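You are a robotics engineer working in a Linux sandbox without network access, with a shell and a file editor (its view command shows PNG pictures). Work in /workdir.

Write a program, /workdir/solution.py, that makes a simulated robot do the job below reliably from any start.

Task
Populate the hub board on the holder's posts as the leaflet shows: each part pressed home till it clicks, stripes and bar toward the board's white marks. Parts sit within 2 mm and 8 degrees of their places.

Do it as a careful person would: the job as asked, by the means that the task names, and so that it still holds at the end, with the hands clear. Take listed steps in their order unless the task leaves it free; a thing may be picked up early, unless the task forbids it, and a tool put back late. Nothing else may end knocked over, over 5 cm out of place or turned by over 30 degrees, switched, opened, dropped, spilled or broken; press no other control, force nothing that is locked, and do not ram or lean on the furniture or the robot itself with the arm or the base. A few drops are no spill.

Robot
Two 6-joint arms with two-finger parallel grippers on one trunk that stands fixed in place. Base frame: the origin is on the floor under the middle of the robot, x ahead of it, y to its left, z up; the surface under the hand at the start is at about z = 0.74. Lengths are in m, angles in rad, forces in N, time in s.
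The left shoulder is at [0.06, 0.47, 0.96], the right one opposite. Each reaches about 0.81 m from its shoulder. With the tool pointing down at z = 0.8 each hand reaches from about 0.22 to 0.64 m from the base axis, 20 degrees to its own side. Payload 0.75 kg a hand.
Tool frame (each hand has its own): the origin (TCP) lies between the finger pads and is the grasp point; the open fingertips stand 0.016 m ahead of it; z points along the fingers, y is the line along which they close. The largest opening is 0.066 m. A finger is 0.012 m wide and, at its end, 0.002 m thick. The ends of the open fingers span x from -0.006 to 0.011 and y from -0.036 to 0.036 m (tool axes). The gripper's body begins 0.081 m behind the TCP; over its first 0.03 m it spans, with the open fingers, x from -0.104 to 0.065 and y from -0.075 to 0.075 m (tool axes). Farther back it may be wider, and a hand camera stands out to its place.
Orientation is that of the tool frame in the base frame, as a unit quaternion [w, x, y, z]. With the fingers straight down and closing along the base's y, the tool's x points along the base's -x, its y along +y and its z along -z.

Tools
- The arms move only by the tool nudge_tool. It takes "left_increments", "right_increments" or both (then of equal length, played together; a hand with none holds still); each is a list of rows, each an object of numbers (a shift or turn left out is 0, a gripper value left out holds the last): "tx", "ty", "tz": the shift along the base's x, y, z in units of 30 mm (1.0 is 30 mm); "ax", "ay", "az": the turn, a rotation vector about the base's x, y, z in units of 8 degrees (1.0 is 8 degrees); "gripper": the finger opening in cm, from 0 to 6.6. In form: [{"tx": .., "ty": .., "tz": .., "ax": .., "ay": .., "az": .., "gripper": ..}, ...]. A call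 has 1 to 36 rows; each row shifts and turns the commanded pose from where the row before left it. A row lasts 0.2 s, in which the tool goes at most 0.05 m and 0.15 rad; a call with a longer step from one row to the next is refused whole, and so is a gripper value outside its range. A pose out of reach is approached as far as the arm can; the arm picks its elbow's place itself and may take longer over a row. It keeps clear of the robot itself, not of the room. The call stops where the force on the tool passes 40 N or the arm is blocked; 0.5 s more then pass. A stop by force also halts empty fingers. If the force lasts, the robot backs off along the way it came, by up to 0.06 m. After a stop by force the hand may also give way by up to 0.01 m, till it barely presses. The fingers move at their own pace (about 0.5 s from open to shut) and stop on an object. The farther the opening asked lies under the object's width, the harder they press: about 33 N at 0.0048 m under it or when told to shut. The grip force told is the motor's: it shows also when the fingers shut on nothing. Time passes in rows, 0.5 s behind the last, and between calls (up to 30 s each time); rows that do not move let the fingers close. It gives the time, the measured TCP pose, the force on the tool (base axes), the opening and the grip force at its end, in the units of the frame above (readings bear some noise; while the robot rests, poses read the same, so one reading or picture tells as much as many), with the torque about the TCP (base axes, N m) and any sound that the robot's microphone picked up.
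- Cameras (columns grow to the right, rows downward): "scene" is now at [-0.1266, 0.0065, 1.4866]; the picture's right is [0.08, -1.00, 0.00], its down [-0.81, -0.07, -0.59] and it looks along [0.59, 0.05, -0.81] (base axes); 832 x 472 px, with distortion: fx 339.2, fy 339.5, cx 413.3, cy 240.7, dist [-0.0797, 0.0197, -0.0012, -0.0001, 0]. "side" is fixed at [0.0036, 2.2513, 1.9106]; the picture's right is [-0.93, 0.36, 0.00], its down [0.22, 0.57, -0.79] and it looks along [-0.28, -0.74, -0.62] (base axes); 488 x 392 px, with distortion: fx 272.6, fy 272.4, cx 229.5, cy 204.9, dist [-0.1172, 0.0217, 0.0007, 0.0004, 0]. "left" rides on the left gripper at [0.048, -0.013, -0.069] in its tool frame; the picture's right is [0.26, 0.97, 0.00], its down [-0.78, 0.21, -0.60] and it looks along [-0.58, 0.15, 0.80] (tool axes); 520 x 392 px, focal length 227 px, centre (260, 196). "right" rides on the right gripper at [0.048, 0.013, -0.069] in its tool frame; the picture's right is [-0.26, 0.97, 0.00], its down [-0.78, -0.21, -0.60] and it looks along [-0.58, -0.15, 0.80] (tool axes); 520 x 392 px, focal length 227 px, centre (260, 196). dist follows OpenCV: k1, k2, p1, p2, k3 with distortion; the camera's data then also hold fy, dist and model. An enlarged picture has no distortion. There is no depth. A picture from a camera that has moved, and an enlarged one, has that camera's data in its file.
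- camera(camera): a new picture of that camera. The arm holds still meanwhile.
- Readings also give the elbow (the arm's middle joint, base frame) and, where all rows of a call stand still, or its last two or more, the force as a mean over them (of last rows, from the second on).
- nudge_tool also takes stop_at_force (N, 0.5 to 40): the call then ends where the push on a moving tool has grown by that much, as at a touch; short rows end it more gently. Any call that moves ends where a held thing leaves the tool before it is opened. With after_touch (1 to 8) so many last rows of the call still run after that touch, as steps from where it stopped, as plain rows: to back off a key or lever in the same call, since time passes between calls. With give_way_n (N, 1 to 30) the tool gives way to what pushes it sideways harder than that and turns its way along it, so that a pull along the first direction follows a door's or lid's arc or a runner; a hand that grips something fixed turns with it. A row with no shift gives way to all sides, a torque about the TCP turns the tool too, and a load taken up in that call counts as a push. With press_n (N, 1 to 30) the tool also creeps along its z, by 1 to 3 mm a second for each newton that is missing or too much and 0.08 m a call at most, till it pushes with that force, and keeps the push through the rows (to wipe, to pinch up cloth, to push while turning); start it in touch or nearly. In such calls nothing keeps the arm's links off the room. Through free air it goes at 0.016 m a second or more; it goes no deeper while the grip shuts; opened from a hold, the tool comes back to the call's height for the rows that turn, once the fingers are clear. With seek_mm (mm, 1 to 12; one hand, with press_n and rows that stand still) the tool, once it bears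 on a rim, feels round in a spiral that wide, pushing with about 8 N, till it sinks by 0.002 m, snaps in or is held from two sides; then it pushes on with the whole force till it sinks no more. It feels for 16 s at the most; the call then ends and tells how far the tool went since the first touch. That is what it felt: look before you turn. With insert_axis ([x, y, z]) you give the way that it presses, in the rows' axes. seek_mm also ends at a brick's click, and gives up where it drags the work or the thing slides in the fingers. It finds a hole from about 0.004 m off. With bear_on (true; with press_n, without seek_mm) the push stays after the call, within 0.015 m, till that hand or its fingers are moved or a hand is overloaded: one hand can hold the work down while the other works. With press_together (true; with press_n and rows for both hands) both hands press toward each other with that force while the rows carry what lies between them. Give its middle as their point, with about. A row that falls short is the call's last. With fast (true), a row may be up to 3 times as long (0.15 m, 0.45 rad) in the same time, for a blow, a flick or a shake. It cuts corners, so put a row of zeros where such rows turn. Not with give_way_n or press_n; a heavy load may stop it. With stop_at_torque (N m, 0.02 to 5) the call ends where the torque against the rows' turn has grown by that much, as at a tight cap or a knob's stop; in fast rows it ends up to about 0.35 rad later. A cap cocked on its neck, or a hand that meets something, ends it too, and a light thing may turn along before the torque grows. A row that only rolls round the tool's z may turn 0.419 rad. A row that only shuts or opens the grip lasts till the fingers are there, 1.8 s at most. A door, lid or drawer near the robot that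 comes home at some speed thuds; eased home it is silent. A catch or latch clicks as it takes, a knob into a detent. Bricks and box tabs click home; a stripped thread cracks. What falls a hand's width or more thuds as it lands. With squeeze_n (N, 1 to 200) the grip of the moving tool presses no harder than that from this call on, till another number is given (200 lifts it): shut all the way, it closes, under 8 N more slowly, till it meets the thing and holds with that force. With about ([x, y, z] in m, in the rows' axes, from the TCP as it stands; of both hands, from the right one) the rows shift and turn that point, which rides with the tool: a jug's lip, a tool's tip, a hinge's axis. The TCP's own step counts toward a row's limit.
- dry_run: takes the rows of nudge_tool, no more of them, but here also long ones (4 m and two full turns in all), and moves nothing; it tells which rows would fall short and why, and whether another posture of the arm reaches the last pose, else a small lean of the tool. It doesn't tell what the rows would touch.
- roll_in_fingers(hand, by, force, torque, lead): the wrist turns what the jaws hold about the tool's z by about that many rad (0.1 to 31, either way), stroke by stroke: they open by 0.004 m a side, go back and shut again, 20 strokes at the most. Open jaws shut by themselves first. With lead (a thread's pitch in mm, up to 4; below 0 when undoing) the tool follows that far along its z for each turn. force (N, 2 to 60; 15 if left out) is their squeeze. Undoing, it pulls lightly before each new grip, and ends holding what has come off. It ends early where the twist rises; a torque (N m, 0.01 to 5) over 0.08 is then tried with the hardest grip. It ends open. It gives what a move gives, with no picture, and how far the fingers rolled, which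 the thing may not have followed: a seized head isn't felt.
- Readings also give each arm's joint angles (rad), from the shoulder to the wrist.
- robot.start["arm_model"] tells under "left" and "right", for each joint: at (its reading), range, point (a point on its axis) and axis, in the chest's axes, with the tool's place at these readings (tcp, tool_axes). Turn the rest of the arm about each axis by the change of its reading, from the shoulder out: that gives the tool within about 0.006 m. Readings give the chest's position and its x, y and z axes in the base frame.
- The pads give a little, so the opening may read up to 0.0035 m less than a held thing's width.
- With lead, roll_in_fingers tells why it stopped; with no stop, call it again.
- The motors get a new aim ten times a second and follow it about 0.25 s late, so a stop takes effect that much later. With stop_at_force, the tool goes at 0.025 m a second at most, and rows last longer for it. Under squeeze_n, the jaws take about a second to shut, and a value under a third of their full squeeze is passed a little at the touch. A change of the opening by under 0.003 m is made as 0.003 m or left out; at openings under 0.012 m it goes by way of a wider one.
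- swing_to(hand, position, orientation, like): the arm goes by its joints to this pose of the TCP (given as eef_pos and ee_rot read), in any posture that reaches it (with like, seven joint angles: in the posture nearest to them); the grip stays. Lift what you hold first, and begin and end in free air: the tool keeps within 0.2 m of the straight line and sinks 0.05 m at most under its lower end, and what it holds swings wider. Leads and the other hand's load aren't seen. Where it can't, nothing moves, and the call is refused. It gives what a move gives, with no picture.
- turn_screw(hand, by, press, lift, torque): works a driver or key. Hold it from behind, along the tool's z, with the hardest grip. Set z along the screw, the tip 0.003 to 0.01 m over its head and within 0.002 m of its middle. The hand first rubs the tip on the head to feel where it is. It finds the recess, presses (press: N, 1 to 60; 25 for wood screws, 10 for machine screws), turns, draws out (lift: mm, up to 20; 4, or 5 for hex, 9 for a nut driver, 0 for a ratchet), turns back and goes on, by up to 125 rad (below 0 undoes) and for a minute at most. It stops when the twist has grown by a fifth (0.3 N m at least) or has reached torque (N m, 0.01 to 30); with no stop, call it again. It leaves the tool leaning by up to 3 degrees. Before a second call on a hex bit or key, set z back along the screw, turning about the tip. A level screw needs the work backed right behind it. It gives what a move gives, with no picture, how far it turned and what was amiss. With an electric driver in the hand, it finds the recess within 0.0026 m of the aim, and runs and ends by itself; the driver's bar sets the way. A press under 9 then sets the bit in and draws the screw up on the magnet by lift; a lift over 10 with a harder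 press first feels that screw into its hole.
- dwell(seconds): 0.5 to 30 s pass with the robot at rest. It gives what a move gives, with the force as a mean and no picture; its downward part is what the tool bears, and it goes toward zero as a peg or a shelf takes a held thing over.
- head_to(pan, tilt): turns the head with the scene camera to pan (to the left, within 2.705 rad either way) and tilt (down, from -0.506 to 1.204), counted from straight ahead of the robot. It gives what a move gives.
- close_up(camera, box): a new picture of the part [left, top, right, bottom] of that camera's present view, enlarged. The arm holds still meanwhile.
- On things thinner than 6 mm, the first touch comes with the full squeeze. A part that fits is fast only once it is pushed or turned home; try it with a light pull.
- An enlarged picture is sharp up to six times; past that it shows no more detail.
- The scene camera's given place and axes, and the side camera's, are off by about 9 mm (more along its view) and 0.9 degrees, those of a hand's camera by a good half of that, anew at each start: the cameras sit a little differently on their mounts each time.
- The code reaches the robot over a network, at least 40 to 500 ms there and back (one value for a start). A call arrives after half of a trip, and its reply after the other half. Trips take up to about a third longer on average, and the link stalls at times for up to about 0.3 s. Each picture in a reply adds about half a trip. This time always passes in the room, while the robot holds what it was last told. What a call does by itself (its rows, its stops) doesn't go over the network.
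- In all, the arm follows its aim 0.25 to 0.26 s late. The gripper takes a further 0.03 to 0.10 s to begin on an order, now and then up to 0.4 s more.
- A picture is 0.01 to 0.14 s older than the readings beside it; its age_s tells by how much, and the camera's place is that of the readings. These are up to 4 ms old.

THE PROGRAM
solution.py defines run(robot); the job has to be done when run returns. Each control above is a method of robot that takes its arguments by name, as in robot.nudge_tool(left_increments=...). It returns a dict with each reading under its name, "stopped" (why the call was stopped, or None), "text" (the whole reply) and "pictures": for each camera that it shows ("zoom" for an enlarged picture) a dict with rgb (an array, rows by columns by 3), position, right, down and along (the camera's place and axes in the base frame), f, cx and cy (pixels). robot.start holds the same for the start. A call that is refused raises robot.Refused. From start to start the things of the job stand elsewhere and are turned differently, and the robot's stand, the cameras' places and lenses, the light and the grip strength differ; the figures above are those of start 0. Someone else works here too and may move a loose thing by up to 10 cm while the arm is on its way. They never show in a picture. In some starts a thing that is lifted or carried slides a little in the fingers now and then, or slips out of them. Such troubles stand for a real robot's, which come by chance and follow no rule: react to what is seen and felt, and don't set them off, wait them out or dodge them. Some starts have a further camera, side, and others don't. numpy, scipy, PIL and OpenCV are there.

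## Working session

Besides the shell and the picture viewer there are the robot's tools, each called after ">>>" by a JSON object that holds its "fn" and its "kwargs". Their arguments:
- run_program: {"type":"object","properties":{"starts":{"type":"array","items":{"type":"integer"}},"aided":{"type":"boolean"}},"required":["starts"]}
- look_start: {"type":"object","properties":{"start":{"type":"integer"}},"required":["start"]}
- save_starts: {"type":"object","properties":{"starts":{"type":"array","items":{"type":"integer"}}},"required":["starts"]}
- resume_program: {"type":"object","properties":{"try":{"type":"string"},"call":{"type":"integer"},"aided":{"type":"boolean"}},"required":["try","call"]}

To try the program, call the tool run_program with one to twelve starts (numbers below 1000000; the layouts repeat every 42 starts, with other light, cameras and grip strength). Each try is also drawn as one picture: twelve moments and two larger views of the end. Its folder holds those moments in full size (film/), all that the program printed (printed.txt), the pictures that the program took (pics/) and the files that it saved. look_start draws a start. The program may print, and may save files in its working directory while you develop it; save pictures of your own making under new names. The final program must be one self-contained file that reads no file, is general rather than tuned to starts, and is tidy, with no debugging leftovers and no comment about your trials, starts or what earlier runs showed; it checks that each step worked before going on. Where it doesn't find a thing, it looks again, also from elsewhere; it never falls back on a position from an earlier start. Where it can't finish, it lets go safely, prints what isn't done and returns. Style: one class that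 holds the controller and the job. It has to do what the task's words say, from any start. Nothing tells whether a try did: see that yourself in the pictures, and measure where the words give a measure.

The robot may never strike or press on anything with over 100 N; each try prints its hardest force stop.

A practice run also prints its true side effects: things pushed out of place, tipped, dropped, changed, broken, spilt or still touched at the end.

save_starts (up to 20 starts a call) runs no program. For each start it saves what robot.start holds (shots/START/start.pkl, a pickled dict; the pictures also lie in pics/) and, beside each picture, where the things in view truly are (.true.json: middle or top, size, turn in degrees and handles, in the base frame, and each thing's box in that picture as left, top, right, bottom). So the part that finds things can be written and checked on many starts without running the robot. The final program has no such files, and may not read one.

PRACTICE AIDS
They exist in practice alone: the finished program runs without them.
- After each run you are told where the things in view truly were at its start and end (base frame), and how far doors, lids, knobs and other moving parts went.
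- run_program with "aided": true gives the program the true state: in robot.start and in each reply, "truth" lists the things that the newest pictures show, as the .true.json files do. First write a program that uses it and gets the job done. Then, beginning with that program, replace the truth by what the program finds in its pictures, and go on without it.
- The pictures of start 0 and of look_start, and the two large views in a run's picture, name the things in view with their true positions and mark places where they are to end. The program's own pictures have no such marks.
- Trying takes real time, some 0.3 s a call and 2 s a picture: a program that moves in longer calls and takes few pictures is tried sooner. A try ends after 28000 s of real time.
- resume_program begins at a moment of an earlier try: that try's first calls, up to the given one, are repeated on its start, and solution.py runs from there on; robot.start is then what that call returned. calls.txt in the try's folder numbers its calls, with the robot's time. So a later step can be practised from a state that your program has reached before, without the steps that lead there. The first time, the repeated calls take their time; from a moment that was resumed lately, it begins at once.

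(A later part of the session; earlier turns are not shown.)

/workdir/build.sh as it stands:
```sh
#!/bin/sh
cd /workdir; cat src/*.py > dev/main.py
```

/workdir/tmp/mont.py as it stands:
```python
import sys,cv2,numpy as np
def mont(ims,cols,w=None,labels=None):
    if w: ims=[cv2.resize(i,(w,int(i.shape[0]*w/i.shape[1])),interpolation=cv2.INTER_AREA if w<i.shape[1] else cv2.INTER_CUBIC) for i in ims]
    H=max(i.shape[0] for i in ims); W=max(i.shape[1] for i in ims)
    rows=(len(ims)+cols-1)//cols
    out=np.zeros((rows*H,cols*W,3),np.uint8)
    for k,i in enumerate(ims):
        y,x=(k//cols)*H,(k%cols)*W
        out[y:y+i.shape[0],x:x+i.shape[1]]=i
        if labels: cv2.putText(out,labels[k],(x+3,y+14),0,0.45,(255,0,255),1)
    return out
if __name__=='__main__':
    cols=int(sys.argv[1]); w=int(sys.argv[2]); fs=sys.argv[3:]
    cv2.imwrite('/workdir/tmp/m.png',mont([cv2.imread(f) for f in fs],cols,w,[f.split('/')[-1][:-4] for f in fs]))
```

```bash
cd /workdir; cat src/f_find.py
```

```text
    # ------------------------------------------------------------ finding the parts

    def missing(self):
        """The kinds of the parts that are neither on the board, nor in a hand, nor known to lie about."""
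        known = self.loose + [arm.part for arm in self.arms.values() if arm.part is not None]
        return Counter(seat[0] for seat in SEATS if seat not in self.filled) - Counter(part.kind for part in known)

    def spots(self, picture, plane, size):
        """Places on the table, each with its strength, where a picture shows something that stands out."""
        odd = odd_spots(picture, plane, size)
        row, column = np.nonzero((odd == cv2.dilate(odd, np.ones((15, 15)))) & (odd > .06))
        points = apply(plane, np.c_[column - size[0] / 2, row - size[1] / 2, 0 * row])
        pixels, eye = project(picture, points), picture.camera[:3, 3]
        for _ in range(2):
            points = on_plane(picture, pixels, height_at(self.ground, points)[:, None] + 4)
        depth, board = apply(inverse(self.plates['mat']), points)[:, 1], self.plates['board']
        on_board = np.abs(apply(inverse(board), on_plane(picture, pixels, board[2, 3])))
        posts = np.vstack([apply(self.plates['holder'], POSTS + z * EZ) for z in (0, 12)]), np.full(8, 11)
        rays = np.linspace(points, eye + .2 * (points - eye), 80, axis=1), np.zeros(80)
        hiding = [posts] + [arm_balls(hand, self.arms[hand].q) for hand in HANDS if not picture.screens]
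        keep = ((depth > SURVEY_ROWS[0]) & (depth < SURVEY_ROWS[1]) & ~behind_screens(picture.screens, eye, points, -6)
                & (on_board[:, :2] > np.array(BOARD_SIZE) / 2 + 3).any(1) & (height_at(self.reliefs[12], points) < TABLE + 60)
                & np.all([gap_between(rays, balls) > 0 for balls in hiding], 0))
        ledge = np.ptp(height_at(self.ground, points[:, None] + 7 * direction(np.arange(8) * np.pi / 4)), axis=1) > 1
        strength = odd[row, column] - .08 * ledge
        return [Record(point=point, strength=value) for point, value in zip(points[keep], strength[keep])]

    def rested(self, kind, T):
        """The pose of a loose part, set level and on the ground where it nearly is."""
        tilt = levelling(kind, T)
        if norm(tilt) < .06:
            T = about(turn(tilt), middle_of(kind, T)) @ T
        points = apply(T, hull_points(kind))
        clearance = (points[:, 2] - height_at(self.ground, points)).min()
        return shift(-clearance * EZ * (abs(clearance) < 1.6)) @ T

    def examine(self, point, kinds):
        """The part of one of these kinds that lies at a point, or None."""
        pictures, best = [], None
        for count in (2, 3):
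            while len(pictures) < count:
                pictures.append(self.look(point, 54, pictures))
            views = [view_of(picture, point, 25, .6) for picture in pictures]
            for kind in kinds:
                colour, model = PARTS[kind].colour, part_model(kind)
                if colour and max((colour_match(view.image.astype(float), colour) > 0).mean() for view in views) < .003:
                    continue
                T = resting_attitudes(kind)
                if count == 3:
                    T = np.concatenate([T, pose(Rotation.random(1500, random_state=0).as_matrix())])
                fit = refine(model, search(model, shift(point - middle_of(kind, T)) @ T, views, 9), views)[0]
                if best is None or fit.score / count > best.score:
                    best = Record(kind=kind, pose=fit.pose, score=fit.score / count, share=fit.share, trouble=0)
            if best is None or best.share > .56 or best.share < .38:
                break
            point = middle_of(best.kind, best.pose)
        if best is None or best.share < .5:
            return None
        best.pose = self.rested(best.kind, best.pose)
        return best

    def examine_spots(self, spots, wanted):
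        """Examine spots, the likeliest first, for as long as parts of the wanted kinds are missing."""
        last = self.plates['mat'][:3, 3]
        while self.missing().keys() & wanted:
            known = np.reshape([middle_of(part.kind, part.pose) for part in self.loose], (-1, 3))
            spots = [spot for spot in spots if (norm(known - spot.point) > 13).all()]
            if not spots:
                return
            blanks = np.reshape(self.blanks, (-1, 3))
            spots.sort(key=lambda spot: min(spot.strength, .25) - norm(spot.point - last) / 8000
                       - .15 * (norm(blanks - spot.point) < 8).sum())
            last = spots.pop().point
            part = self.examine(last, list(PARTS))
            if part and self.missing()[part.kind] and (norm(known - middle_of(part.kind, part.pose)) > 7).all():
                self.loose.append(part)
                self.map_room()
            else:
                self.blanks.append(last)

    def survey(self, wanted, faintest):
        """Look from the head for missing parts of the wanted kinds."""
        picture, mat = self.overview(), self.plates['mat']
        self.clutter = find_clutter(picture, mat, (1100, 440))
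        self.map_room()
        spots = self.spots(picture, mat @ shift(4 * EZ), SURVEY_SIZE)
        self.examine_spots([spot for spot in spots if spot.strength > faintest], wanted)

    def comb(self, wanted):
        """Look all over the table with the hands for missing parts of the wanted kinds."""
        for v, u in product((165, -135, -35, 65), range(-330, 331, 110)):
            if self.missing().keys() & wanted:
                place = self.plates['mat'] @ shift([u, v, 4])
                picture = self.look(place[:3, 3], 170, distances=(210, 250), elevations=(1., 1.3))
                self.examine_spots([spot for spot in self.spots(picture, place, (170, 170)) if spot.strength > .12], wanted)

    # ------------------------------------------------------------ the board

    def find_plate(self, name, colour, size):
        """Look from the head for a plate that is not where it was."""
        corners = find_corners(self.overview(), colour, size, self.plates[name])
        if corners is not None:
            self.plates[name] = plate_pose(corners)
            self.map_room()

    def sight_holder(self):
        pictures = []
        for _ in range(4):
            holder = self.plates['holder']
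            pictures.append(self.look(holder[:3, 3], 210, pictures[-1:], (220, 260), (1., 1.3)))
            fit = track(holder_model(), holder, [view_of(pictures[-1], holder[:3, 3], 115, .01)], 14,
                        doubt([.001, .001, .05], [8, 8, .1]), EZ)
            if fit.share > .5:
                self.plates['holder'] = frame(EZ, fit.pose[:3, 0], np.r_[fit.pose[:2, 3], HOLDER_TOP])
                return self.plates['holder']
            self.find_plate('holder', 'black', HOLDER_SIZE)
        raise RuntimeError('the holder is not in sight')

    def sight_board(self, board):
        """The pose of the empty board, from its holes; None if it is not near the given pose."""
        pictures, marks = [], apply(board, HOLES['board'][::6] + 2 * EZ)
        for _ in range(2):
            pictures.append(self.look(board[:3, 3], 160, pictures, (180, 230), marks=marks))
            found = find_holes(pictures[-1], HOLES['board'], board)
            if found:
                return pictures[-1].camera @ inverse(found.camera)
        return None

    def mount_board(self):
        """Take the board by its headers and lower it over the posts; true when it is seen to sit there."""
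        board = self.sight_board(self.plates['board'])
        if board is None:
            self.find_plate('board', 'yellow', BOARD_SIZE)
            return False
        self.plates['board'] = board
        self.map_room()
        home = self.sight_holder() @ shift((BOARD_ON_POSTS - HOLDER_TOP) * EZ)
        if norm(apply(board, POSTS) - apply(home, POSTS)).max() < 2.6:
            self.plates['board'] = frame(EZ, board[:3, 0], np.r_[board[:2, 3], BOARD_ON_POSTS])
            self.map_room()
            return True
        self.map_room('headers')
        choices = [self.rate(hand, self.rate(hand, board_holds(), home), board) for hand in HANDS]
        self.map_room()
        hand, holds = min(zip(HANDS, choices), key=lambda choice: choice[1].cost.min(initial=np.inf))
        if not len(holds.cost):
            raise RuntimeError('the board is out of reach')
        best, arm = subset(holds, holds.cost.argmin()), self.arms[hand]
        self.travel(hand, self.solve(hand, shift(35 * EZ) @ best.tool), 34)
        headers = apply(board, np.r_[CHIP_SEAT, 0])
        fit = track(board_model(), board, [view_of(self.picture(hand, headers, 80), headers, 40, .02)], 5,
                    doubt([.002, .002, .02], [3, 3, .2]), EZ)
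        if fit.share < .25:
            return False
        self.close_on(hand, fit.pose @ inverse(best.hold), best.width, best.travel, -14 * EZ)
        arm.part = Record(kind='board', hold=inverse(self.tool(hand)) @ fit.pose)
        self.withdraw(hand, 28 * EZ)
        hover = shift(12 * EZ) @ home
        self.follow(hand, [self.straight(hand, self.tool(hand), shift(14 * EZ) @ hover @ inverse(arm.part.hold))], 15.)
        self.plates['board'] = hover
        self.map_room()
        for _ in range(2):
            self.settle(hand, hover @ inverse(arm.part.hold), -10 * EZ, 1.5)
            board = self.sight_board(self.tool(hand) @ arm.part.hold)
            if board is not None:
                arm.part.hold = inverse(self.tool(hand)) @ board
        self.settle(hand, shift(7.5 * EZ) @ home @ inverse(arm.part.hold), -8 * EZ, .8)
        self.come_in(hand, shift(-1.5 * EZ) @ home @ inverse(arm.part.hold), -9 * EZ, free=False)
        self.plates['board'] = home
        self.let_go(hand, 9, 35 * EZ)
        self.park(hand)
        return False

    # ------------------------------------------------------------ gripping

    def close_on(self, hand, T, width, travel, way, tolerance=2.2):
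        """Bring the fingers round a thing of some width, along a way, and shut them on it."""
        arm = self.arms[hand]
        self.follow(hand, [self.straight(hand, self.tool(hand), shift(-1.6 * way) @ T)], 12., width + travel)
        self.settle(hand, shift(-way) @ T, .6 * way, 1.3)
        self.settle(hand, T, way, .9)
        self.grip(hand, 0)
        if arm.gap < 1.5 or abs(arm.gap + 1 - width) > tolerance:
            self.let_go(hand, max(width + travel - arm.gap, 4), -3 * way)
            raise RuntimeError(f'the {hand} fingers missed')

    def let_go(self, hand, travel, way):
        arm = self.arms[hand]
        self.grip(hand, arm.gap + 1 + travel)
        arm.part = None
        self.withdraw(hand, way)
```

```bash
cd /workdir; cat src/g_parts.py; cat solution.py; cat dev/wrap.py dev/dbg.py
```

```text
    def views_of_hold(self, hand, watched=None):
        """Views of a held part from the hand's own camera and from the other's, the latter lined up on the fingers."""
        arm = self.arms[hand]
        point = middle_of(arm.part.kind, self.tool(hand) @ arm.part.hold)
        pictures = [self.picture(hand, point, 46)]
        if watched:
            watched.screens = self.screens(HANDS)
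            offset, found = register(view_of(watched, point, 25), finger_model(arm.gap), self.tool(hand), 3)
            watched.camera = shift(-offset * (found > 4)) @ watched.camera
            pictures.append(watched)
        return [view_of(picture, point, 25, aim) for picture, aim in zip(pictures, (.1, .5))]

    def fit_hold(self, hand, views):
        """Find how a part sits in a hand; true if the views show that clearly."""
        arm, tool = self.arms[hand], self.tool(hand)
        kind, hold = arm.part.kind, arm.part.hold
        model, spread = part_model(kind), doubt([.06, .2, .06], [2, .4, 2], tool)
        pivots, rolls = grid(np.arange(-.72, .73, .08), np.arange(-.6, .7, .3) if PARTS[kind].round else [0.])
        near = about(spin(EY, pivots), TIP - 3 * EZ) @ hold @ spin(EZ, rolls)
        spread[:3, :3] += .2 ** 2 * PARTS[kind].round * np.outer(*[(tool @ hold)[:3, 2]] * 2)
        for guesses, reach in ((near, 4), (hold_guesses(kind, arm.gap), 9)):
            T = np.concatenate([[tool @ hold], search(model, tool @ guesses, views, reach, keep=9)])
            fits = refine(model, T, views, doubt=spread)
            fit = max(fits, key=lambda fit: fit.score - 4 * norm(twist(inverse(tool @ hold) @ fit.pose))
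                      - norm(middle_of(kind, fit.pose) - middle_of(kind, tool @ hold)))
            if fit.share > .42:
                arm.part.hold = inverse(tool) @ fit.pose
                return True
        return False

    def check_hold(self, hand):
        """Measure a hand's hold, with the other hand's help if need be; true if that succeeds."""
        arm = self.arms[hand]
        if self.fit_hold(hand, self.views_of_hold(hand)):
            return True
        for _ in range(2):
            if self.fit_hold(hand, self.views_of_hold(hand, self.watch(hand))):
                return True
            self.setbacks += 1
        return False

    def watch(self, hand, marks=()):
        """A picture, by the other hand, of the part that this one holds and of some further places."""
        arm = self.arms[hand]
        kind, T = arm.part.kind, self.tool(hand) @ arm.part.hold
        pins = np.array([(x, y, -3.) for x, y in PARTS[kind].pins])[[0, 1, -2, -1]]
        marks = np.vstack([apply(T, np.vstack([pins, np.outer((.2, .5, .8), PARTS[kind].size[2] * EZ)])), *marks])
        return self.look(middle_of(kind, T), 46, [self.lens(hand)], (135, 170, 210), (.3, .5, .75), marks)

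    # ------------------------------------------------------------ planning

    def seat_poses(self, seat):
        return [self.plates['board'] @ seat_pose(seat) @ spin(EZ, i * np.pi) for i in range(PARTS[seat[0]].turns)]

    def rate_at_seat(self, hand, holds, seat, clearance=TIP_CLEARANCE):
        """The holds by which a hand can press a part home, with the way round that it then sits."""
        holds = with_cost(holds, pressing_cost(holds), index=np.arange(len(holds.cost)))
        return joined([self.rate(hand, with_cost(holds, 0., way_round=np.full(len(holds.cost), i)), T, clearance)
                       for i, T in enumerate(self.seat_poses(seat))])

    def takers(self, seat):
        """For each hand, a varied choice of the holds by which it can press a part home."""
        rated = {hand: self.rate_at_seat(hand, upright_holds(seat[0]), seat) for hand in HANDS}
        return {hand: subset(holds, self.cheapest(holds.cost, 700, 4.)) for hand, holds in rated.items()}

    def plan_pick(self, part, seat, takers):
        """The cheapest way to bring a loose part to a seat: its cost, and the hand and the hold to begin with."""
        self.map_room(part)
        plans = [Record(cost=np.inf)]
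        for hand in HANDS:
            picks = self.rate(hand, picking_holds(part.kind, part.pose), part.pose)
            cost, direct = picks.cost + RELAY_COST, self.rate_at_seat(hand, picks, seat)
            np.minimum.at(cost, direct.index, direct.cost)
            for i in self.cheapest(picks.cost, 24, 3.) if len(takers[OTHER[hand]].cost) else ():
                if picks.cost[i] + HANDOVER_COST < cost.min():
                    onward = takers[OTHER[hand]].cost + crossing_cost(picks.hold[i], picks.width[i], takers[OTHER[hand]])
                    cost[i] = min(cost[i], picks.cost[i] + HANDOVER_COST + np.sort(onward)[:3].mean())
            plans += [Record(cost=cost[i], hand=hand, part=part, pick=subset(picks, i), rough=False) for i in self.cheapest(cost)]
        for hand in HANDS if min(plan.cost for plan in plans) > RELAY_COST + 6 else ():
            picks = self.rate(hand, rough_holds(part.kind, part.pose), part.pose)
            plans += [Record(cost=picks.cost[i] + RELAY_COST, hand=hand, part=part, pick=subset(picks, i), rough=True)
                      for i in self.cheapest(picks.cost)]
        self.map_room()
        return min(plans, key=lambda plan: plan.cost)

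    def plan_meeting(self, giver, offers):
        """Where the part is best handed over, and by which of the holds on offer the other hand takes it; or None."""
        taker, part = OTHER[giver], self.arms[giver].part
        x, y, z = grid(self.plates['mat'][0, 3] - np.array([110, 70]), (-45, 0, 45), (795, 820, 850, 880))
        T = pose(Rotation.random(9000, self.random).as_matrix(), np.c_[x, y, z][self.random.integers(len(x), size=9000)])

        def posture(hand, tools):
            q = self.solve(hand, tools)
            cost = strain(hand, q)
            live = cost < np.inf
            room = headroom(self.reliefs[12], tools[live], np.vstack([BODY_SKIN, OUTLINE]))
            cost[live] += np.where(room > 8, .15 * np.abs(q[live] - self.arms[hand].q).max(1), np.inf)
            return q, cost
        q, cost = posture(giver, T @ inverse(part.hold))
        live, plans = cost < 3, []
        T, q, cost = T[live], q[live], cost[live] + (T[live, 2, 3] - 795) / 50
        for offer in (subset(offers, i) for i in self.cheapest(offers.cost, 14, 1.)):
            (near, near_cost), (far, far_cost) = (posture(taker, T @ inverse(offer.hold) @ shift(-back * EZ)) for back in (0, STANDOFF))
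            total = offer.cost + cost + (near_cost + far_cost) / 2
            total[(self.apart(taker, near, q, 3) < 3) | (self.apart(taker, far, q) < 14) | (np.abs(near - far).max(1) > .6)] = np.inf
            plans += [Record(cost=total[i], offer=offer, q=q[i]) for i in self.cheapest(total)]
        return min(plans, key=lambda plan: plan.cost, default=None)

    def free_places(self):
        """A few level, open places in front of the holder, the best first."""
        mat = self.plates['mat']
        u, v = grid(np.arange(-200, 201, 8), np.arange(-135, 1, 8))
        places = apply(mat, np.c_[u, v, 0 * u])
        places[:, 2] = height_at(self.ground, places)
        radii = np.array([9, 13, 18, 24, 30])
        around = places[:, None, None] + radii[:, None, None] * direction(np.arange(18) * np.pi / 9)
        rise = height_at(self.reliefs[3], around) - places[:, 2, None, None]
        room = np.cumprod((rise < .5).all(2), 1).sum(1) * (height_at(self.ground, around[:, :2]) > places[:, 2, None, None] - .5).all((1, 2))
        cost = np.where((room > 1) & (height_at(self.reliefs[12], places) < places[:, 2] + .5), -room, np.inf)
        return [places[i] for y in (-70, 0, 70) for i in self.cheapest(cost + norm(places[:, :2] - (370, y)) / 50)]

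    # ------------------------------------------------------------ handling the parts

    def pick_up(self, plan):
        """Take a loose part, after a last look at it from the hand that comes for it."""
        hand, part, pick, arm = plan.hand, plan.part, plan.pick, self.arms[plan.hand]
        up = unit(EZ - pick.tool[:3, 1] * pick.tool[2, 1])
        self.travel(hand, self.solve(hand, shift(35 * up) @ pick.tool), pick.width + 18)
        point, part.trouble = middle_of(part.kind, part.pose), part.trouble + 1
        fit = track(part_model(part.kind), part.pose, [view_of(self.picture(hand, point, 50), point, 25, .05)], 5,
                    doubt([.03, .03, .06], [2.5, 2.5, .15]), EZ)
        self.loose = [other for other in self.loose if other is not part]
        self.map_room()
        if fit.share < .45:
            raise RuntimeError(f'a {part.kind} is not where it was')
        T = shift(middle_of(part.kind, fit.pose) - point) @ about(spin(EZ, twist(fit.pose @ inverse(part.pose))[2]), point) @ pick.tool
        T[2, 3] = pick.tool[2, 3]
        self.close_on(hand, T, pick.width, pick.travel, -12 * up, 6 if plan.rough else 2.2)
        hold = inverse(self.tool(hand)) @ fit.pose
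        hold[1, 3] -= apply(hold, PARTS[part.kind].size[2] / 2 * EZ)[1] * (not plan.rough)
        arm.part = Record(kind=part.kind, hold=hold, known=False)
        self.withdraw(hand, 38 * EZ)
        arm.part.known = not plan.rough and self.check_hold(hand)

    def put_down(self, hand, seat):
        """Lay the held part at an open place, turned so that it is easy to bring to its seat from there."""
        part, takers, plans = self.arms[hand].part, self.takers(seat), []
        attitudes = resting_attitudes(part.kind)
        attitudes = attitudes[np.abs(attitudes[:, 2, 2]) > .5] if part.kind == 'chip' else attitudes[attitudes[:, 2, 2] < .5]
        lowest = apply(attitudes, hull_points(part.kind))[..., 2].min(1)
        for place, drop in product(self.free_places(), (.5, 2.5, 6.)):
            T = shift(place - middle_of(part.kind, attitudes) * [1, 1, 0] - np.outer(lowest, EZ)) @ attitudes
            holds = with_cost(subset(one_hold(part.kind, part.hold), np.zeros(len(T), int)), drop, pose=T)
            holds = self.rate(hand, holds, shift(drop * EZ) @ T)
            plans += [subset(holds, i) for i in self.cheapest(holds.cost, 6, 3.)]
        if not plans:
            raise RuntimeError(f'there is no room to put a {part.kind} down')
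        plans = sorted(plans, key=lambda plan: plan.cost)[:18]
        plan = min(plans, key=lambda plan: plan.cost + self.plan_pick(Record(kind=part.kind, pose=plan.pose), seat, takers).cost)
        self.travel(hand, self.solve(hand, shift(30 * EZ) @ plan.tool))
        self.settle(hand, shift(7 * EZ) @ plan.tool, -8 * EZ, 1.5)
        self.come_in(hand, plan.tool, -8 * EZ)
        self.let_go(hand, plan.travel, 35 * EZ)
        found = self.examine(middle_of(part.kind, plan.pose), [part.kind])
        self.loose += [found] if found else []
        self.map_room()

    def hand_over(self, giver, meeting):
        """Let the other hand take the held part by a hold that suits its seat."""
        taker, part, offer = OTHER[giver], self.arms[giver].part, meeting.offer
        if self.apart(giver, meeting.q) < 50:
            self.park(taker)
        self.travel(giver, meeting.q)
        self.grip(giver, 0)
        goal = self.tool(giver) @ part.hold @ inverse(offer.hold)
        self.travel(taker, self.solve(taker, goal @ shift(-STANDOFF * EZ)), offer.width + 16)
        self.follow(taker, [self.straight(taker, self.tool(taker), goal @ shift(-28 * EZ))], 12.)
        self.grip(taker, offer.width + 16)
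        picture = self.picture(taker, middle_of(part.kind, self.tool(giver) @ part.hold), 46)
        seen_from = picture.camera
        part.known = self.fit_hold(giver, self.views_of_hold(giver, picture))
        T = self.tool(giver) @ part.hold
        takers = subset(meeting.takers, norm(twist(inverse(goal) @ T @ inverse(meeting.takers.hold))) < .45)
        cost = takers.cost + crossing_cost(part.hold, self.arms[giver].gap + 1, takers)
        cost += 3 * norm(twist(inverse(goal) @ T @ inverse(takers.hold))) + strain(taker, self.solve(taker, T @ inverse(takers.hold)))
        if not part.known or cost.min(initial=np.inf) == np.inf:
            self.withdraw(taker, -40 * goal[:3, 2])
            raise RuntimeError(f'a {part.kind} cannot be handed over as it is held')
        offer, T = subset(takers, cost.argmin()), seen_from @ inverse(picture.camera) @ T
        goal = T @ inverse(offer.hold)
        self.close_on(taker, goal, offer.width, 7, 11 * goal[:3, 2])
        self.arms[taker].part = Record(kind=part.kind, hold=inverse(self.tool(taker)) @ T, known=False)
        self.arms[taker].part.hold[1, 3] = offer.hold[1, 3]
        self.let_go(giver, 6, -STANDOFF * self.tool(giver)[:3, 2])
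        self.arms[taker].part.known = self.check_hold(taker)

    # ------------------------------------------------------------ seating a part

    def measure_at_seat(self, hand, seat):
        """Measure the board and the held part in the same two views."""
        model = board_model(self.filled)
        holes = apply(self.seat_poses(seat)[0], np.array([(x, y, 1.) for x, y in PARTS[seat[0]].pins[:2]]))
        self.grip(hand, 0)
        views = self.views_of_hold(hand, self.watch(hand, holes))
        fit = track(model, self.plates['board'], views, 4, doubt([.002, .002, .02], [3, 3, .8]), EZ)
        if fit.share < .3:
            raise RuntimeError('the board is not where it was')
        self.plates['board'] = fit.pose
        for view in views:
            view.camera, view.doubt = shift(-register(view, model, fit.pose, 1.)[0]) @ view.camera, .08
        if not self.fit_hold(hand, views):
            raise RuntimeError(f'the held {seat[0]} is not made out')

    def feel_in(self, hand, home, wander):
        """Tap the pins on the board, correcting each tap by the last, until they drop into their holes."""
        arm = self.arms[hand]
        length = pin_length(arm.part.kind)
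        for _ in range(8):
            aside = np.r_[self.random.normal(0, wander, 2), 0]
            self.come_in(hand, shift(aside + (length - TAP_DEPTH) * EZ) @ home @ inverse(arm.part.hold), -(TAP_DEPTH + 4) * EZ, False)
            error = apply(self.tool(hand) @ arm.part.hold, -length * EZ) - home[:3, 3]
            if error[2] < -1.6:
                return
            arm.bias = arm.bias - np.r_[(error - aside)[:2] * (.8 if norm(error[:2]) > 2 else .5), error[2] > .6]

    def press(self, hand, point, way):
        """Press straight down with a point of the tool, step by step, till there is a snap or it has sunk by way."""
        arm, snaps = self.arms[hand], self.snaps
        q, start = arm.q, apply(self.tool(hand), point)
        give = -jacobian(hand, q + arm.calibration[:6], point)[2] / STIFFNESS
        for force in range(8, 52, 3):
            self.send(hand, [q + force * give], rest=1)
            moved = apply(self.tool(hand), point) - start
            if self.snaps > snaps or norm(arm.force) > 36 or moved[2] < -way or norm(moved[:2]) > 2.5:
                return

    def insert(self, hand, seat, option):
        """Bring the held part over its seat, feel it into its holes and press it home; true if it snapped in."""
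        arm, snaps, length = self.arms[hand], self.snaps, pin_length(seat[0])
        self.travel(hand, self.solve(hand, shift(28 * EZ) @ option.tool))
        self.settle(hand, shift((length + 3.5) * EZ) @ option.tool, -7 * EZ, 1.8)
        for attempt in range(6):
            self.measure_at_seat(hand, seat)
            home = self.seat_poses(seat)[option.way_round]
            offset = inverse(home) @ self.tool(hand) @ arm.part.hold
            tips = apply(offset, -length * EZ)
            if tips[2] < -1.2 and norm(tips[:2]) < 1:
                self.press(hand, arm.part.hold[:3, 3], offset[2, 3] + 1)
                break
            options = self.rate_at_seat(hand, one_hold(seat[0], arm.part.hold), seat, -.3)
            if option.way_round not in options.way_round or attempt == 5:
                raise RuntimeError(f'a {seat[0]} does not go into its holes')
            self.feel_in(hand, home, .08 * attempt + .01)
            if self.snaps > snaps:
                break
        self.let_go(hand, option.travel, 32 * EZ)
        return self.snaps > snaps

    def advance(self, seat):
        """Take the next step toward filling a seat; true once it is filled."""
        kind, takers = seat[0], self.takers(seat)
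        hand = next((hand for hand in HANDS if self.arms[hand].part is not None), None)
        if hand is None:
            if not any(part.kind == kind for part in self.loose):
                self.survey({kind}, .07)
                self.comb({kind})
            plans = [self.plan_pick(part, seat, takers) for part in self.loose if part.kind == kind]
            plan = min(plans, key=lambda plan: plan.cost, default=Record(cost=np.inf))
            if plan.cost == np.inf:
                raise RuntimeError(f'no {kind} is within reach')
            self.pick_up(plan)
            return False
        part = self.arms[hand].part
        if part.known and part.kind == kind:
            options = self.rate_at_seat(hand, one_hold(kind, part.hold), seat, .2)
            takers = self.rate_at_seat(OTHER[hand], upright_holds(kind), seat)
            offers = with_cost(takers, crossing_cost(part.hold, self.arms[hand].gap + 1, takers))
            if options.cost.min(initial=np.inf) < min(offers.cost.min(initial=np.inf) + HANDOVER_COST, RELAY_COST) + 3:
                return self.insert(hand, seat, subset(options, options.cost.argmin()))
            meeting = self.plan_meeting(hand, offers)
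            if meeting:
                meeting.takers = takers
                self.hand_over(hand, meeting)
                return False
        self.put_down(hand, seat)
        return False

    def recover(self):
        """After a setback, free the hands and find out what they still hold."""
        self.setbacks += 1
        for hand, arm in self.arms.items():
            if arm.part is not None and arm.gap < 1.5:
                arm.part = None
            if self.lowest(hand, arm.q) < SAFE_HEIGHT - 25:
                self.withdraw(hand, 30 * EZ)
import sys; sys.path.insert(0,'/workdir/dev')
from wrap import *
def run(robot):
    j=Dev(robot)
    try:
        j.calibrate(); j.checkpoint('cal')
        j.survey(set(PARTS),.17); j.log(j.missing()); j.checkpoint('survey')
        for i in range(3):
            if j.mount_board(): break
        else: return
        if j.missing(): j.survey(set(PARTS),.07); j.log(j.missing())
        j.checkpoint('board')
        for seat in SEATS[:3]:
            for i in range(6):
                try:
                    if j.advance(seat): j.filled+=(seat,); j.map_room(); j.setbacks=0; break
                except RuntimeError as e: j.log('TROUBLE',e); j.recover()
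                finally: j.checkpoint(seat[0])
            else: break
    except Exception: j.log(traceback.format_exc()); j.checkpoint('err')
"""dev wrapper: logs calls/pictures, checkpoints"""
import sys,os,traceback; sys.path.insert(0,'/workdir/dev')
from dbg import *
import main
class Counted:
    def __init__(s,robot,n=0): s._r=robot; s.n=n; s.start=robot.start; s.Refused=robot.Refused; s.last=robot.start
    def __getattr__(s,k):
        f=getattr(s._r,k)
        def g(**kw):
            r=f(**kw); s.n+=1; s.last=r; return r
        return g
def fmt(T): return '%s h%.0f'%(np.round(T[:3,3],1),np.degrees(heading(T)))
class Dev(HubAssembler):
    def __init__(s,robot,ck=None):
        s.moves=[]; s.t0=time.time(); s.L=open('log.txt','w',buffering=1); s.depth=0; s.fits=[]; s.keep=True
        if ck:
            n,st=pickle.load(open(ck,'rb')); s.robot=Counted(robot,n); s.__dict__.update(st)
        else: super().__init__(Counted(robot))
        for name in('refine',):
            f=getattr(main,name); f=getattr(f,'orig',f)
            def g(model,T,views,*a,f=f,**k):
                r=f(model,T,views,*a,**k); s.fits.append((model,r[0],views)); s.fits=s.fits[-40:]; return r
            g.orig=f; setattr(main,name,g)
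    def log(s,*a): print('%d t%.0f'%(s.robot.n,s.reply['t']),*a,file=s.L)
    def picture(s,camera,point=None,span=None):
        p=super().picture(camera,point,span); p.hand=camera; p.n=s.robot.n; p.point=point; p.truth=s.robot.last.get('truth')
        if camera in HANDS: p.tool=s.tool(camera); p.gap=s.arms[camera].gap; p.tools={h:(s.tool(h),s.arms[h].gap,copy.deepcopy(s.arms[h].part)) for h in HANDS}
        if s.keep: pickle.dump(p,open('p%04d.pkl'%p.n,'wb'))
        return p
    def send(s,hand,aims=(),gap=None,rest=0):
        a=s.arms[hand]; q0=a.q.copy(); aim0=a.aim.copy()
        try: super().send(hand,aims,gap,rest)
        finally:
            s.moves.append(dict(n=s.robot.n,t=s.reply['t'],h=hand,q0=q0,aim0=aim0,aims=np.array(aims),q=a.q.copy(),F=a.force,gap=a.gap,tool=s.tool(hand)))
            for l in s.reply['text'].split('\n'):
                if not l.startswith(('t:','left_','right_','chest','head','left joints allow','right joints allow','stops so far')): s.log('TEXT',l[:300])
    def settle(s,hand,T,way,tol):
        n=len(s.moves)
        try: super().settle(hand,T,way,tol)
        finally: s.log('  settle',hand[0],tol,' '.join('%.1f,%.1f,%.1f'%tuple(apply(m['tool'],TIP)-apply(T,TIP)) for m in s.moves[n:]))
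    def shot(s,tag,fit=None):
        model,f,views=fit or s.fits[-1]
        cv2.imwrite('f%04d_%s.jpg'%(s.robot.n,tag),np.hstack([np.vstack([v.image[...,::-1],overlay(v,[(model,f.pose)])]) for v in views]))
    def examine(s,point,kinds):
        s.fits=[]; r=super().examine(point,kinds)
        best=sorted(s.fits,key=lambda f:-f[1].score/len(f[2]))
        name={id(part_model(k)):k for k in PARTS}
        s.log('examine',point.round(),r and (r.kind,middle_of(r.kind,r.pose).round(1),r.pose[2,:3].round(2)),' '.join('%s:%.0f/%.2f'%(name[id(m)],f.score/len(v),f.share) for m,f,v in best[:3]))
        if best: s.shot('ex',best[0])
        return r
    def sight_board(s,b): r=super().sight_board(b); s.log('board',r is not None and (fmt(r),r[2,:2].round(3))); return r
    def sight_holder(s): r=super().sight_holder(); s.log('holder',fmt(r),s.fits[-1][1].share); s.shot('holder'); return r
    def fit_fingers(s,h): super().fit_fingers(h); F=s.arms[h].fingers; s.log('fingers',h,apply(F,TIP)-TIP,twist(F),[round(f[1].share,2) for f in s.fits[-2:]]); s.shot('fing')
    def fit_hold(s,hand,views):
        p=s.arms[hand].part; h0=p.hold.copy(); n=len(s.fits); r=super().fit_hold(hand,views); f=s.fits[-1][1]
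        s.log('  hold',hand[0],p.kind,r,'views',len(views),'share %.2f len %.0f'%(f.share,f.length),'d',middle_of(p.kind,p.hold)-middle_of(p.kind,h0),'rot',twist(p.hold@inverse(h0)),'mid',middle_of(p.kind,p.hold),'gap %.1f'%s.arms[hand].gap,'bite',np.ravel(bite(p.kind,p.hold[None])))
        cv2.imwrite('f%04d_hold.jpg'%s.robot.n,np.hstack([np.vstack([v.image[...,::-1],overlay(v,[(part_model(p.kind),s.tool(hand)@p.hold if r else f.pose),(finger_model(s.arms[hand].gap),s.tool(hand))]+[(board_model(s.filled),s.plates['board'])]*(v.doubt==.08))]) for v in views])); return r
    def pick_up(s,plan):
        k=plan.pick; s.log('PICK',plan.hand,plan.part.kind,middle_of(plan.part.kind,plan.part.pose).round(),'cost %.1f own %.1f'%(plan.cost,k.cost),'rough'*plan.rough,'tilt %.0f'%np.degrees(np.arccos(-k.tool[2,2])),'hz %.2f'%k.hold[2,2],'w',k.width,k.travel,'bite',np.ravel(bite(plan.part.kind,k.hold[None])))
        super().pick_up(plan)
    def close_on(s,hand,T,width,*a):
        if s.fits: s.log('  last fit %.2f'%s.fits[-1][1].share); s.shot('close')
        try: super().close_on(hand,T,width,*a)
        finally: s.log('  closed gap %.1f for %.1f'%(s.arms[hand].gap,width),'err',apply(inverse(T)@s.tool(hand),TIP)-TIP,twist(inverse(T)@s.tool(hand)))
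    def put_down(s,hand,seat): s.log('PUT',hand); super().put_down(hand,seat)
    def hand_over(s,g,m): s.log('HANDOVER from',g,'cost %.1f offer %.1f'%(m.cost,m.offer.cost),'at',s.tool(g,m.q)[:3,3].round(),'w',m.offer.width); super().hand_over(g,m)
    def insert(s,hand,seat,o):
        s.log('INSERT',hand,seat,'cost %.1f tilt %.0f q3 %.2f'%(o.cost,np.degrees(np.arccos(-o.tool[2,2])),s.solve(hand,o.tool)[2]),'travel',o.travel); r=super().insert(hand,seat,o); s.log('  inserted',r); return r
    def measure_at_seat(s,hand,seat):
        b=s.plates['board']; s.fits=[]
        try: super().measure_at_seat(hand,seat)
        finally:
            D=inverse(b)@s.plates['board']; O=min((inverse(T)@s.tool(hand)@s.arms[hand].part.hold for T in s.seat_poses(seat)),key=lambda D:norm(twist(D)))
            s.log('  board d',D[:3,3],twist(D)*1e3,'share',s.fits and round(s.fits[0][1].share,2),'| tips',apply(O,-pin_length(seat[0])*EZ),'rot',twist(O))
    def feel_in(s,hand,home,w):
        n=len(s.moves); p=s.arms[hand].part
        try: super().feel_in(hand,home,w)
        finally: s.log('  feel',' '.join('%.1f,%.1f,%.1f/%.0f/%.0fN'%(*(apply(m['tool']@p.hold,-pin_length(p.kind)*EZ)-home[:3,3]),1e3*twist(inverse(home)@m['tool']@p.hold)[2],m['F'][2]) for m in s.moves[n:]))
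    def press(s,hand,point,way):
        n=len(s.moves); a=apply(s.tool(hand),point)
        try: super().press(hand,point,way)
        finally: s.log('  press way %.1f'%way,' '.join('%.1f,%.1f,%.1f/%.0fN'%(*(apply(m['tool'],point)-a),m['F'][2]) for m in s.moves[n:]))
    def state(s): return {k:v for k,v in s.__dict__.items() if k not in('robot','L','moves','t0','fits','depth','keep')}
    def checkpoint(s,name):
        pickle.dump((s.robot.n,s.state()),open('ck_%04d_%s.pkl'%(s.robot.n,name),'wb')); pickle.dump(s.moves,open('moves.pkl','wb'))
        s.log('CK',name,'real %.0f'%(time.time()-s.t0))
import copy
import sys; sys.path.insert(0,'/workdir/dev'); sys.path.insert(0,'/workdir/tmp')
import pickle,time,cv2,numpy as np
from main import *
from mont import mont
np.set_printoptions(precision=2,suppress=True,linewidth=170)
OLD=dict(scap='small_cap',lcap='large_cap',xtal='crystal')
def oldpic(p,screens=()):
    return Record(rgb=p['rgb'],K=np.array([[p['f'],0,p['cx']-.5],[0,p['f'],p['cy']-.5],[0,0,1]]),camera=pose(np.c_[p['right'],p['down'],p['along']],p['position']),screens=screens)
def overlay(view,items,scale=1,edges=False):
    im=cv2.resize(view.image,None,fx=scale,fy=scale,interpolation=cv2.INTER_CUBIC)[...,::-1].copy()
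    def px(uv): return ((uv+view.half)/view.pitch*scale-.5)
    if edges:
        for p in px(view.points[:-1]): im[int(np.clip(p[1]+.5,0,len(im)-1)),int(np.clip(p[0]+.5,0,len(im)-1))]=(0,255,255)
    for j,(m,T) in enumerate(items):
        uv,n,w,_=(a[0] for a in draw(m,T[None],view))
        for p,nn,ww in zip(px(uv),n,w):
            if ww>0 and np.abs(p).max()<1e4:
                t=np.array([nn[1],-nn[0]])*1.6*scale
                cv2.line(im,tuple(np.round((p-t)*16).astype(int)),tuple(np.round((p+t)*16).astype(int)),[(0,255,0),(255,0,255),(255,255,0)][j%3],1,cv2.LINE_AA,4)
    return im
def show(ims,cols,w=None,labels=None,name='m'): cv2.imwrite('/workdir/tmp/%s.png'%name,mont(ims,cols,w,labels))
import glob
def load(run,name):
    f=sorted(glob.glob(f'/workdir/runs/{run}/ck_*{name}.pkl'))[-1]; j=HubAssembler.__new__(HubAssembler); j.n,st=pickle.load(open(f,'rb')); j.__dict__.update(st); return j
def pic(run,n): return pickle.load(open(f'/workdir/runs/{run}/p{n:04d}.pkl','rb'))
def pics(run,a,b): return [pickle.load(open(g,'rb')) for g in sorted(glob.glob(f'/workdir/runs/{run}/p0*.pkl')) if a<=int(g[-8:-4])<=b]
def moves(run): return pickle.load(open(f'/workdir/runs/{run}/moves.pkl','rb'))
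```

```bash
cd /workdir; ./build.sh; cat tmp/t7.py; cat tmp/t8.py; cat tmp/t9.py; ls runs | tail -5
```

```text
import sys; sys.path.insert(0,'/workdir/dev')
from dbg import *
def fake(x,y):
    j=load('036_start0','cal'); j.margin=0
    for a in j.arms.values(): a.calibration=np.zeros(18); a.fingers=np.eye(4)
    m=shift([x,y,MAT_TOP])@spin(EZ,-np.pi/2); j.plates={n:m@p for n,p in KIT_PLACES.items()}; j.plates['mat']=m
    j.plates['holder']=m@shift([0,30,3]); j.plates['board']=m@shift([0,30,18.4]); return j
if __name__=='__main__':
  for k in PARTS: t=time.time(); print(k,len(upright_holds(k).cost),'%.1f'%(time.time()-t),end='; ')
  for x,y in((491,-5),(491,45),(441,-105),(441,-5),(391,-55)):
    j=fake(x,y); print('\nKIT',x,y)
    for i,s in enumerate(SEATS):
        j.filled=tuple(SEATS[:i]); j.map_room(); out=''; t=time.time()
        for h in HANDS:
            U=upright_holds(s[0]); R=j.rate(h,U,j.plates['board']@seat_pose(s))
            if len(R.cost): b=R.cost.argmin(); out+=' %s n%4d %.1f q3 %.2f tilt %2.0f bite %2.0f|'%(h[0],len(R.cost),R.cost[b],j.solve(h,R.tool[b])[2],np.degrees(np.arccos(-R.tool[b,2,2])),bite(s[0],R.hold[b:b+1])[0][0])
            else: out+=' %s -'%h[0]+' '*32+'|'
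        if (x,y)==(491,-5) or i in(0,1,2,5,11,13): print('%-22s'%str(s),out,'%.1fs'%(time.time()-t))
import sys; sys.path.insert(0,'/workdir/dev')
from dbg import *
for run in ('036_start24','036_start7','036_start31'):
    j=load(run,'survey'); j.setbacks=0; j.plates['board']=j.plates['holder']@shift(15.4*EZ); j.map_room()
    print(run,[p.round() for p in j.free_places()])
    for part in j.loose:
        i=[s[0] for s in SEATS].index(part.kind); seat=SEATS[i]; j.filled=tuple(SEATS[:i]); j.map_room(); t=time.time(); tk=j.takers(seat); p=j.plan_pick(part,seat,tk); t1=time.time()-t
        out='%-10s %s cost %.1f'%(part.kind,middle_of(part.kind,part.pose).round(),p.cost)
        if p.cost<np.inf:
            out+=' %s own %.1f %s'%(p.hand,p.pick.cost,'rough'*p.rough); H=p.pick.hold; o=j.rate_at_seat(p.hand,one_hold(part.kind,H),seat); out+=' direct %.1f'%o.cost.min(initial=99)
            j.arms[p.hand].part=Record(kind=part.kind,hold=H); t=time.time(); T=j.rate_at_seat(OTHER[p.hand],upright_holds(part.kind),seat); of=with_cost(T,crossing_cost(H,p.pick.width,T)); m=j.plan_meeting(p.hand,of); j.arms[p.hand].part=None
            out+=' offers %d %.1f meet %s'%(len(of.cost),of.cost.min(initial=99),m and ('%.1f'%m.cost,j.tool(p.hand,m.q)[:3,3].round()))+' %.1fs %.1fs'%(t1,time.time()-t)
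        print(out)
import sys,json; sys.path.insert(0,'/workdir/dev'); sys.path.insert(0,'/workdir/tmp')
from t7 import *
A=pickle.load(open('tmp/allparts.pkl','rb'))
K={'upright usb socket':'usb','small capacitor':'small_cap','square usb socket':'host','box fuse':'fuse','large capacitor':'large_cap','tall crystal':'crystal','power jack':'jack','chip module':'chip','choke coil':'coil'}
def kit(s):
    for f in glob.glob(f'shots/{s}/pics/*.true.json'):
        for t in json.load(open(f))['things']:
            if t['name']=='large hub board': return t['centre'][0]*1e3-75,t['centre'][1]*1e3-150
rng=np.random.default_rng(0)
def part_at(j,k,p,rng):
    T=resting_attitudes(k); T=T[np.abs(T[:,2,2])>.5] if k=='chip' else T[(np.abs(T[:,2,2])<.5)&(PARTS[k].round|(np.abs(T[:,2,1])>.5))]
    T=T[rng.integers(len(T))]; T=shift(np.r_[p[:2],0]-middle_of(k,T))@T; P=apply(T,hull_points(k)); return Record(kind=k,pose=shift(-(P[:,2]-height_at(j.ground,P)).min()*EZ)@T)
def best(j,part):
    j.map_room(); H=joined([Record(hold=h.hold,width=h.width,cost=h.cost) for h in (picking_holds(part.kind,part.pose),rough_holds(part.kind,part.pose))])
    return min(j.rate(h,H,part.pose).cost.min(initial=99) for h in HANDS)
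if __name__=='__main__':
  for a in sorted(A,key=lambda a:-a[5])[:int(sys.argv[1])]:
    if a[0]>41: continue
    x,y=kit(a[0]); j=fake(x,y); j.setbacks=0; j.map_room(); k=K[a[1]]; out=''
    for r in range(2):
        part=part_at(j,k,np.array(a[2:5]),rng); home=j.plates['board']; j.filled=(); j.plates['board']=j.plates['board on risers']; out+=' | %4.1f'%best(j,part); j.plates['board']=home; out+=' %4.1f'%best(j,part)
        j.filled=tuple(SEATS[:[s[0] for s in SEATS].index(k)]); out+=' %4.1f'%best(j,part)
    print('%2d (%d,%d) %-9s %s r%d'%(a[0],x,y,k,np.array(a[2:5]),a[5]),out)
035_start0
036_start0
036_start24
036_start31
036_start7
```

>>> {"fn": "run_program", "kwargs": {"starts": [0,7], "aided": true}}

```text
start 0: the program ran to its end; ended at 507 s after 206 calls; force stops 0; side effects: none; picture: runs/037_start0/film.png
truly, at the start (base frame, m): large hub board middle [0.516, 0.145, 0.769], turned -90.0 degrees; upright usb socket middle [0.322, 0.211, 0.753], turned -118.0 degrees; small capacitor middle [0.329, -0.122, 0.754], turned 101.0 degrees; square usb socket middle [0.297, 0.115, 0.755], turned -147.0 degrees; box fuse middle [0.344, 0.031, 0.752], turned -138.0 degrees; small capacitor middle [0.536, -0.104, 0.754], turned -45.0 degrees; large capacitor middle [0.326, -0.052, 0.756], turned 38.0 degrees; upright usb socket middle [0.32, -0.006, 0.753], turned 173.0 degrees; tall crystal middle [0.322, -0.084, 0.752], turned -12.0 degrees; small capacitor middle [0.308, 0.068, 0.754], turned 59.0 degrees; upright usb socket middle [0.477, -0.134, 0.753], turned -34.0 degrees; power jack middle [0.358, 0.077, 0.755], turned 143.0 degrees; chip module middle [0.259, -0.167, 0.746], turned 103.0 degrees; small capacitor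 middle [0.52, -0.248, 0.744], turned -148.0 degrees; box fuse middle [0.441, 0.141, 0.752], turned -164.0 degrees; choke coil middle [0.549, -0.161, 0.756], turned 37.0 degrees
truly, at the end (base frame, m): large hub board middle [0.47, -0.005, 0.772], turned -90.0 degrees; upright usb socket middle [0.322, 0.211, 0.753], turned -118.0 degrees; box fuse middle [0.609, 0.183, 0.742], turned -11.0 degrees; square usb socket middle [0.297, 0.115, 0.755], turned -147.0 degrees; box fuse middle [0.344, 0.031, 0.752], turned -138.0 degrees; small capacitor middle [0.536, -0.104, 0.754], turned -45.0 degrees; large capacitor middle [0.326, -0.052, 0.756], turned 38.0 degrees; upright usb socket middle [0.32, -0.006, 0.753], turned 173.0 degrees; tall crystal middle [0.322, -0.084, 0.752], turned -12.0 degrees; small capacitor middle [0.308, 0.068, 0.754], turned 59.0 degrees; upright usb socket middle [0.477, -0.134, 0.753], turned -34.0 degrees; power jack middle [0.358, 0.077, 0.755], turned 148.0 degrees; chip module middle [0.259, -0.167, 0.746], turned 103.0 degrees; box fuse middle [0.441, 0.141, 0.752], turned -164.0 degrees; choke coil middle [0.549, -0.161, 0.756], turned 37.0 degrees; upright usb socket middle [0.286, -0.234, 0.747], turned -9.0 degrees

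start 7: the program ran to its end; ended at 117 s after 47 calls; force stops 0; side effects: none; picture: runs/037_start7/film.png
truly, at the start (base frame, m): large hub board middle [0.516, 0.045, 0.769], turned -90.0 degrees; upright usb socket middle [0.281, 0.069, 0.751], turned -3.0 degrees; small capacitor middle [0.34, -0.108, 0.754], turned -57.0 degrees; square usb socket middle [0.274, 0.046, 0.746], turned -96.0 degrees; box fuse middle [0.299, -0.115, 0.752], turned 26.0 degrees; small capacitor middle [0.324, -0.143, 0.754], turned 14.0 degrees; large capacitor middle [0.586, -0.115, 0.756], turned 6.0 degrees; upright usb socket middle [0.44, 0.09, 0.753], turned -77.0 degrees; small capacitor middle [0.359, -0.147, 0.754], turned -61.0 degrees; upright usb socket middle [0.487, -0.252, 0.753], turned -70.0 degrees; box fuse middle [0.485, -0.377, 0.742], turned -174.0 degrees; power jack middle [0.568, -0.07, 0.755], turned 105.0 degrees; chip module middle [0.325, -0.23, 0.756], turned -34.0 degrees; small capacitor middle [0.321, -0.381, 0.744], turned -4.0 degrees; box fuse middle [0.332, -0.066, 0.752], turned -117.0 degrees; choke coil middle [0.443, -0.255, 0.763], turned -90.0 degrees
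truly, at the end (base frame, m): large hub board middle [0.516, 0.045, 0.769], turned -90.0 degrees; upright usb socket middle [0.281, 0.069, 0.751], turned -3.0 degrees; small capacitor middle [0.34, -0.108, 0.754], turned -57.0 degrees; box fuse middle [0.412, 0.122, 0.744], turned 38.0 degrees; square usb socket middle [0.274, 0.046, 0.746], turned -96.0 degrees; box fuse middle [0.299, -0.115, 0.752], turned 26.0 degrees; small capacitor middle [0.324, -0.143, 0.754], turned 14.0 degrees; large capacitor middle [0.586, -0.115, 0.756], turned 6.0 degrees; upright usb socket middle [0.44, 0.09, 0.753], turned -77.0 degrees; small capacitor middle [0.359, -0.147, 0.754], turned -61.0 degrees; upright usb socket middle [0.487, -0.252, 0.753], turned -70.0 degrees; chip module middle [0.325, -0.23, 0.756], turned -34.0 degrees; box fuse middle [0.332, -0.066, 0.752], turned -117.0 degrees; choke coil middle [0.443, -0.255, 0.763], turned -90.0 degrees; hub kit board middle [0.441, -0.105, 0.752], turned -90.0 degrees; board holder middle [0.471, -0.105, 0.761], turned -90.0 degrees
```

```bash
cd /workdir; tail -30 runs/037_start0/log.txt | cut -c1-260; echo; tail -20 runs/037_start7/log.txt | cut -c1-260
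```

```text
160 t404 board ('[471.8  -7.9 780.3] h-90', array([ 0.01, -0.  ]))
163 t413   settle l 1.5 1.9,-0.7,2.4 -2.5,0.6,-3.1 -0.1,1.0,-0.4
165 t414 board ('[471.  -35.3 779.2] h-90', array([0., 0.]))
167 t420   settle l 0.8 0.6,0.8,-0.8 -0.3,0.3,-0.4
173 t433 board ('[470.6  17.2 767.8] h-90', array([-0.22,  0.  ]))
175 t436 holder [471.   -7.7 753. ] h-90 0.7245587918452215
177 t441   last fit 0.70
186 t464   settle l 1.3 -2.7,2.7,-7.7 -1.0,0.8,-2.1 -1.3,2.0,-4.6 1.0,-1.1,1.8 0.6,-0.5,1.4 0.1,-0.0,1.5 -0.4,-0.1,2.0 0.6,-0.5,0.3
187 t467   settle l 0.9 -0.1,0.2,-0.6
188 t468   closed gap 17.4 for 18.2 err [ 0.78 -0.05  0.68] [-0.01 -0.01  0.  ]
192 t478   settle l 1.5 -0.9,0.4,-2.2 0.3,-0.0,0.1
193 t478 board ('[471.7  -8.6 780.1] h-90', array([-0., -0.]))
195 t484   settle l 1.5 -0.5,-0.8,-1.0 0.4,-0.6,1.1
196 t484 board ('[471.2  -8.8 781.4] h-90', array([0.  , 0.01]))
200 t495   settle l 0.8 0.3,-0.7,1.1 -0.8,0.1,-1.4 0.3,0.1,-1.1 -0.6,-0.2,0.1
205 t506 board ('[470.7  -7.2 768.5] h-90', array([-0., -0.]))
206 t506 holder [471.   -7.5 753. ] h-90 0.9450564394855296
206 t506 CK board real 386
206 t506 TROUBLE no chip is within reach
206 t506 CK chip real 387
206 t506 TROUBLE no chip is within reach
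206 t506 CK chip real 387
206 t506 TROUBLE no chip is within reach
206 t506 CK chip real 387
206 t506 TROUBLE no chip is within reach
206 t506 CK chip real 388
206 t506 TROUBLE no chip is within reach
206 t506 CK chip real 389
206 t506 TROUBLE no chip is within reach
206 t506 CK chip real 389

    ~~~~~~~~~~~^^^^^^^^^^^^^^^^^^^^^
  File "/workdir/dev/main.py", line 1161, in follow
    self.send(hand, aims, gap)
    ~~~~~~~~~^^^^^^^^^^^^^^^^^
  File "/workdir/dev/wrap.py", line 32, in send
    try: super().send(hand,aims,gap,rest)
         ~~~~~~~~~~~~^^^^^^^^^^^^^^^^^^^^
  File "/workdir/dev/main.py", line 1148, in send
    self.read(self.robot.nudge_tool(**{f'{hand}_increments': rows[first:first + 36]}))
              ~~~~~~~~~~~~~~~~~~~~~^^^^^^^^^^^^^^^^^^^^^^^^^^^^^^^^^^^^^^^^^^^^^^^^^^
  File "/workdir/dev/wrap.py", line 10, in g
    r=f(**kw); s.n+=1; s.last=r; return r
           ~~~~~~~~~~~~^^
Refused: row 3 steps farther than a row can; nothing moved

46 t116 CK err real 75
```

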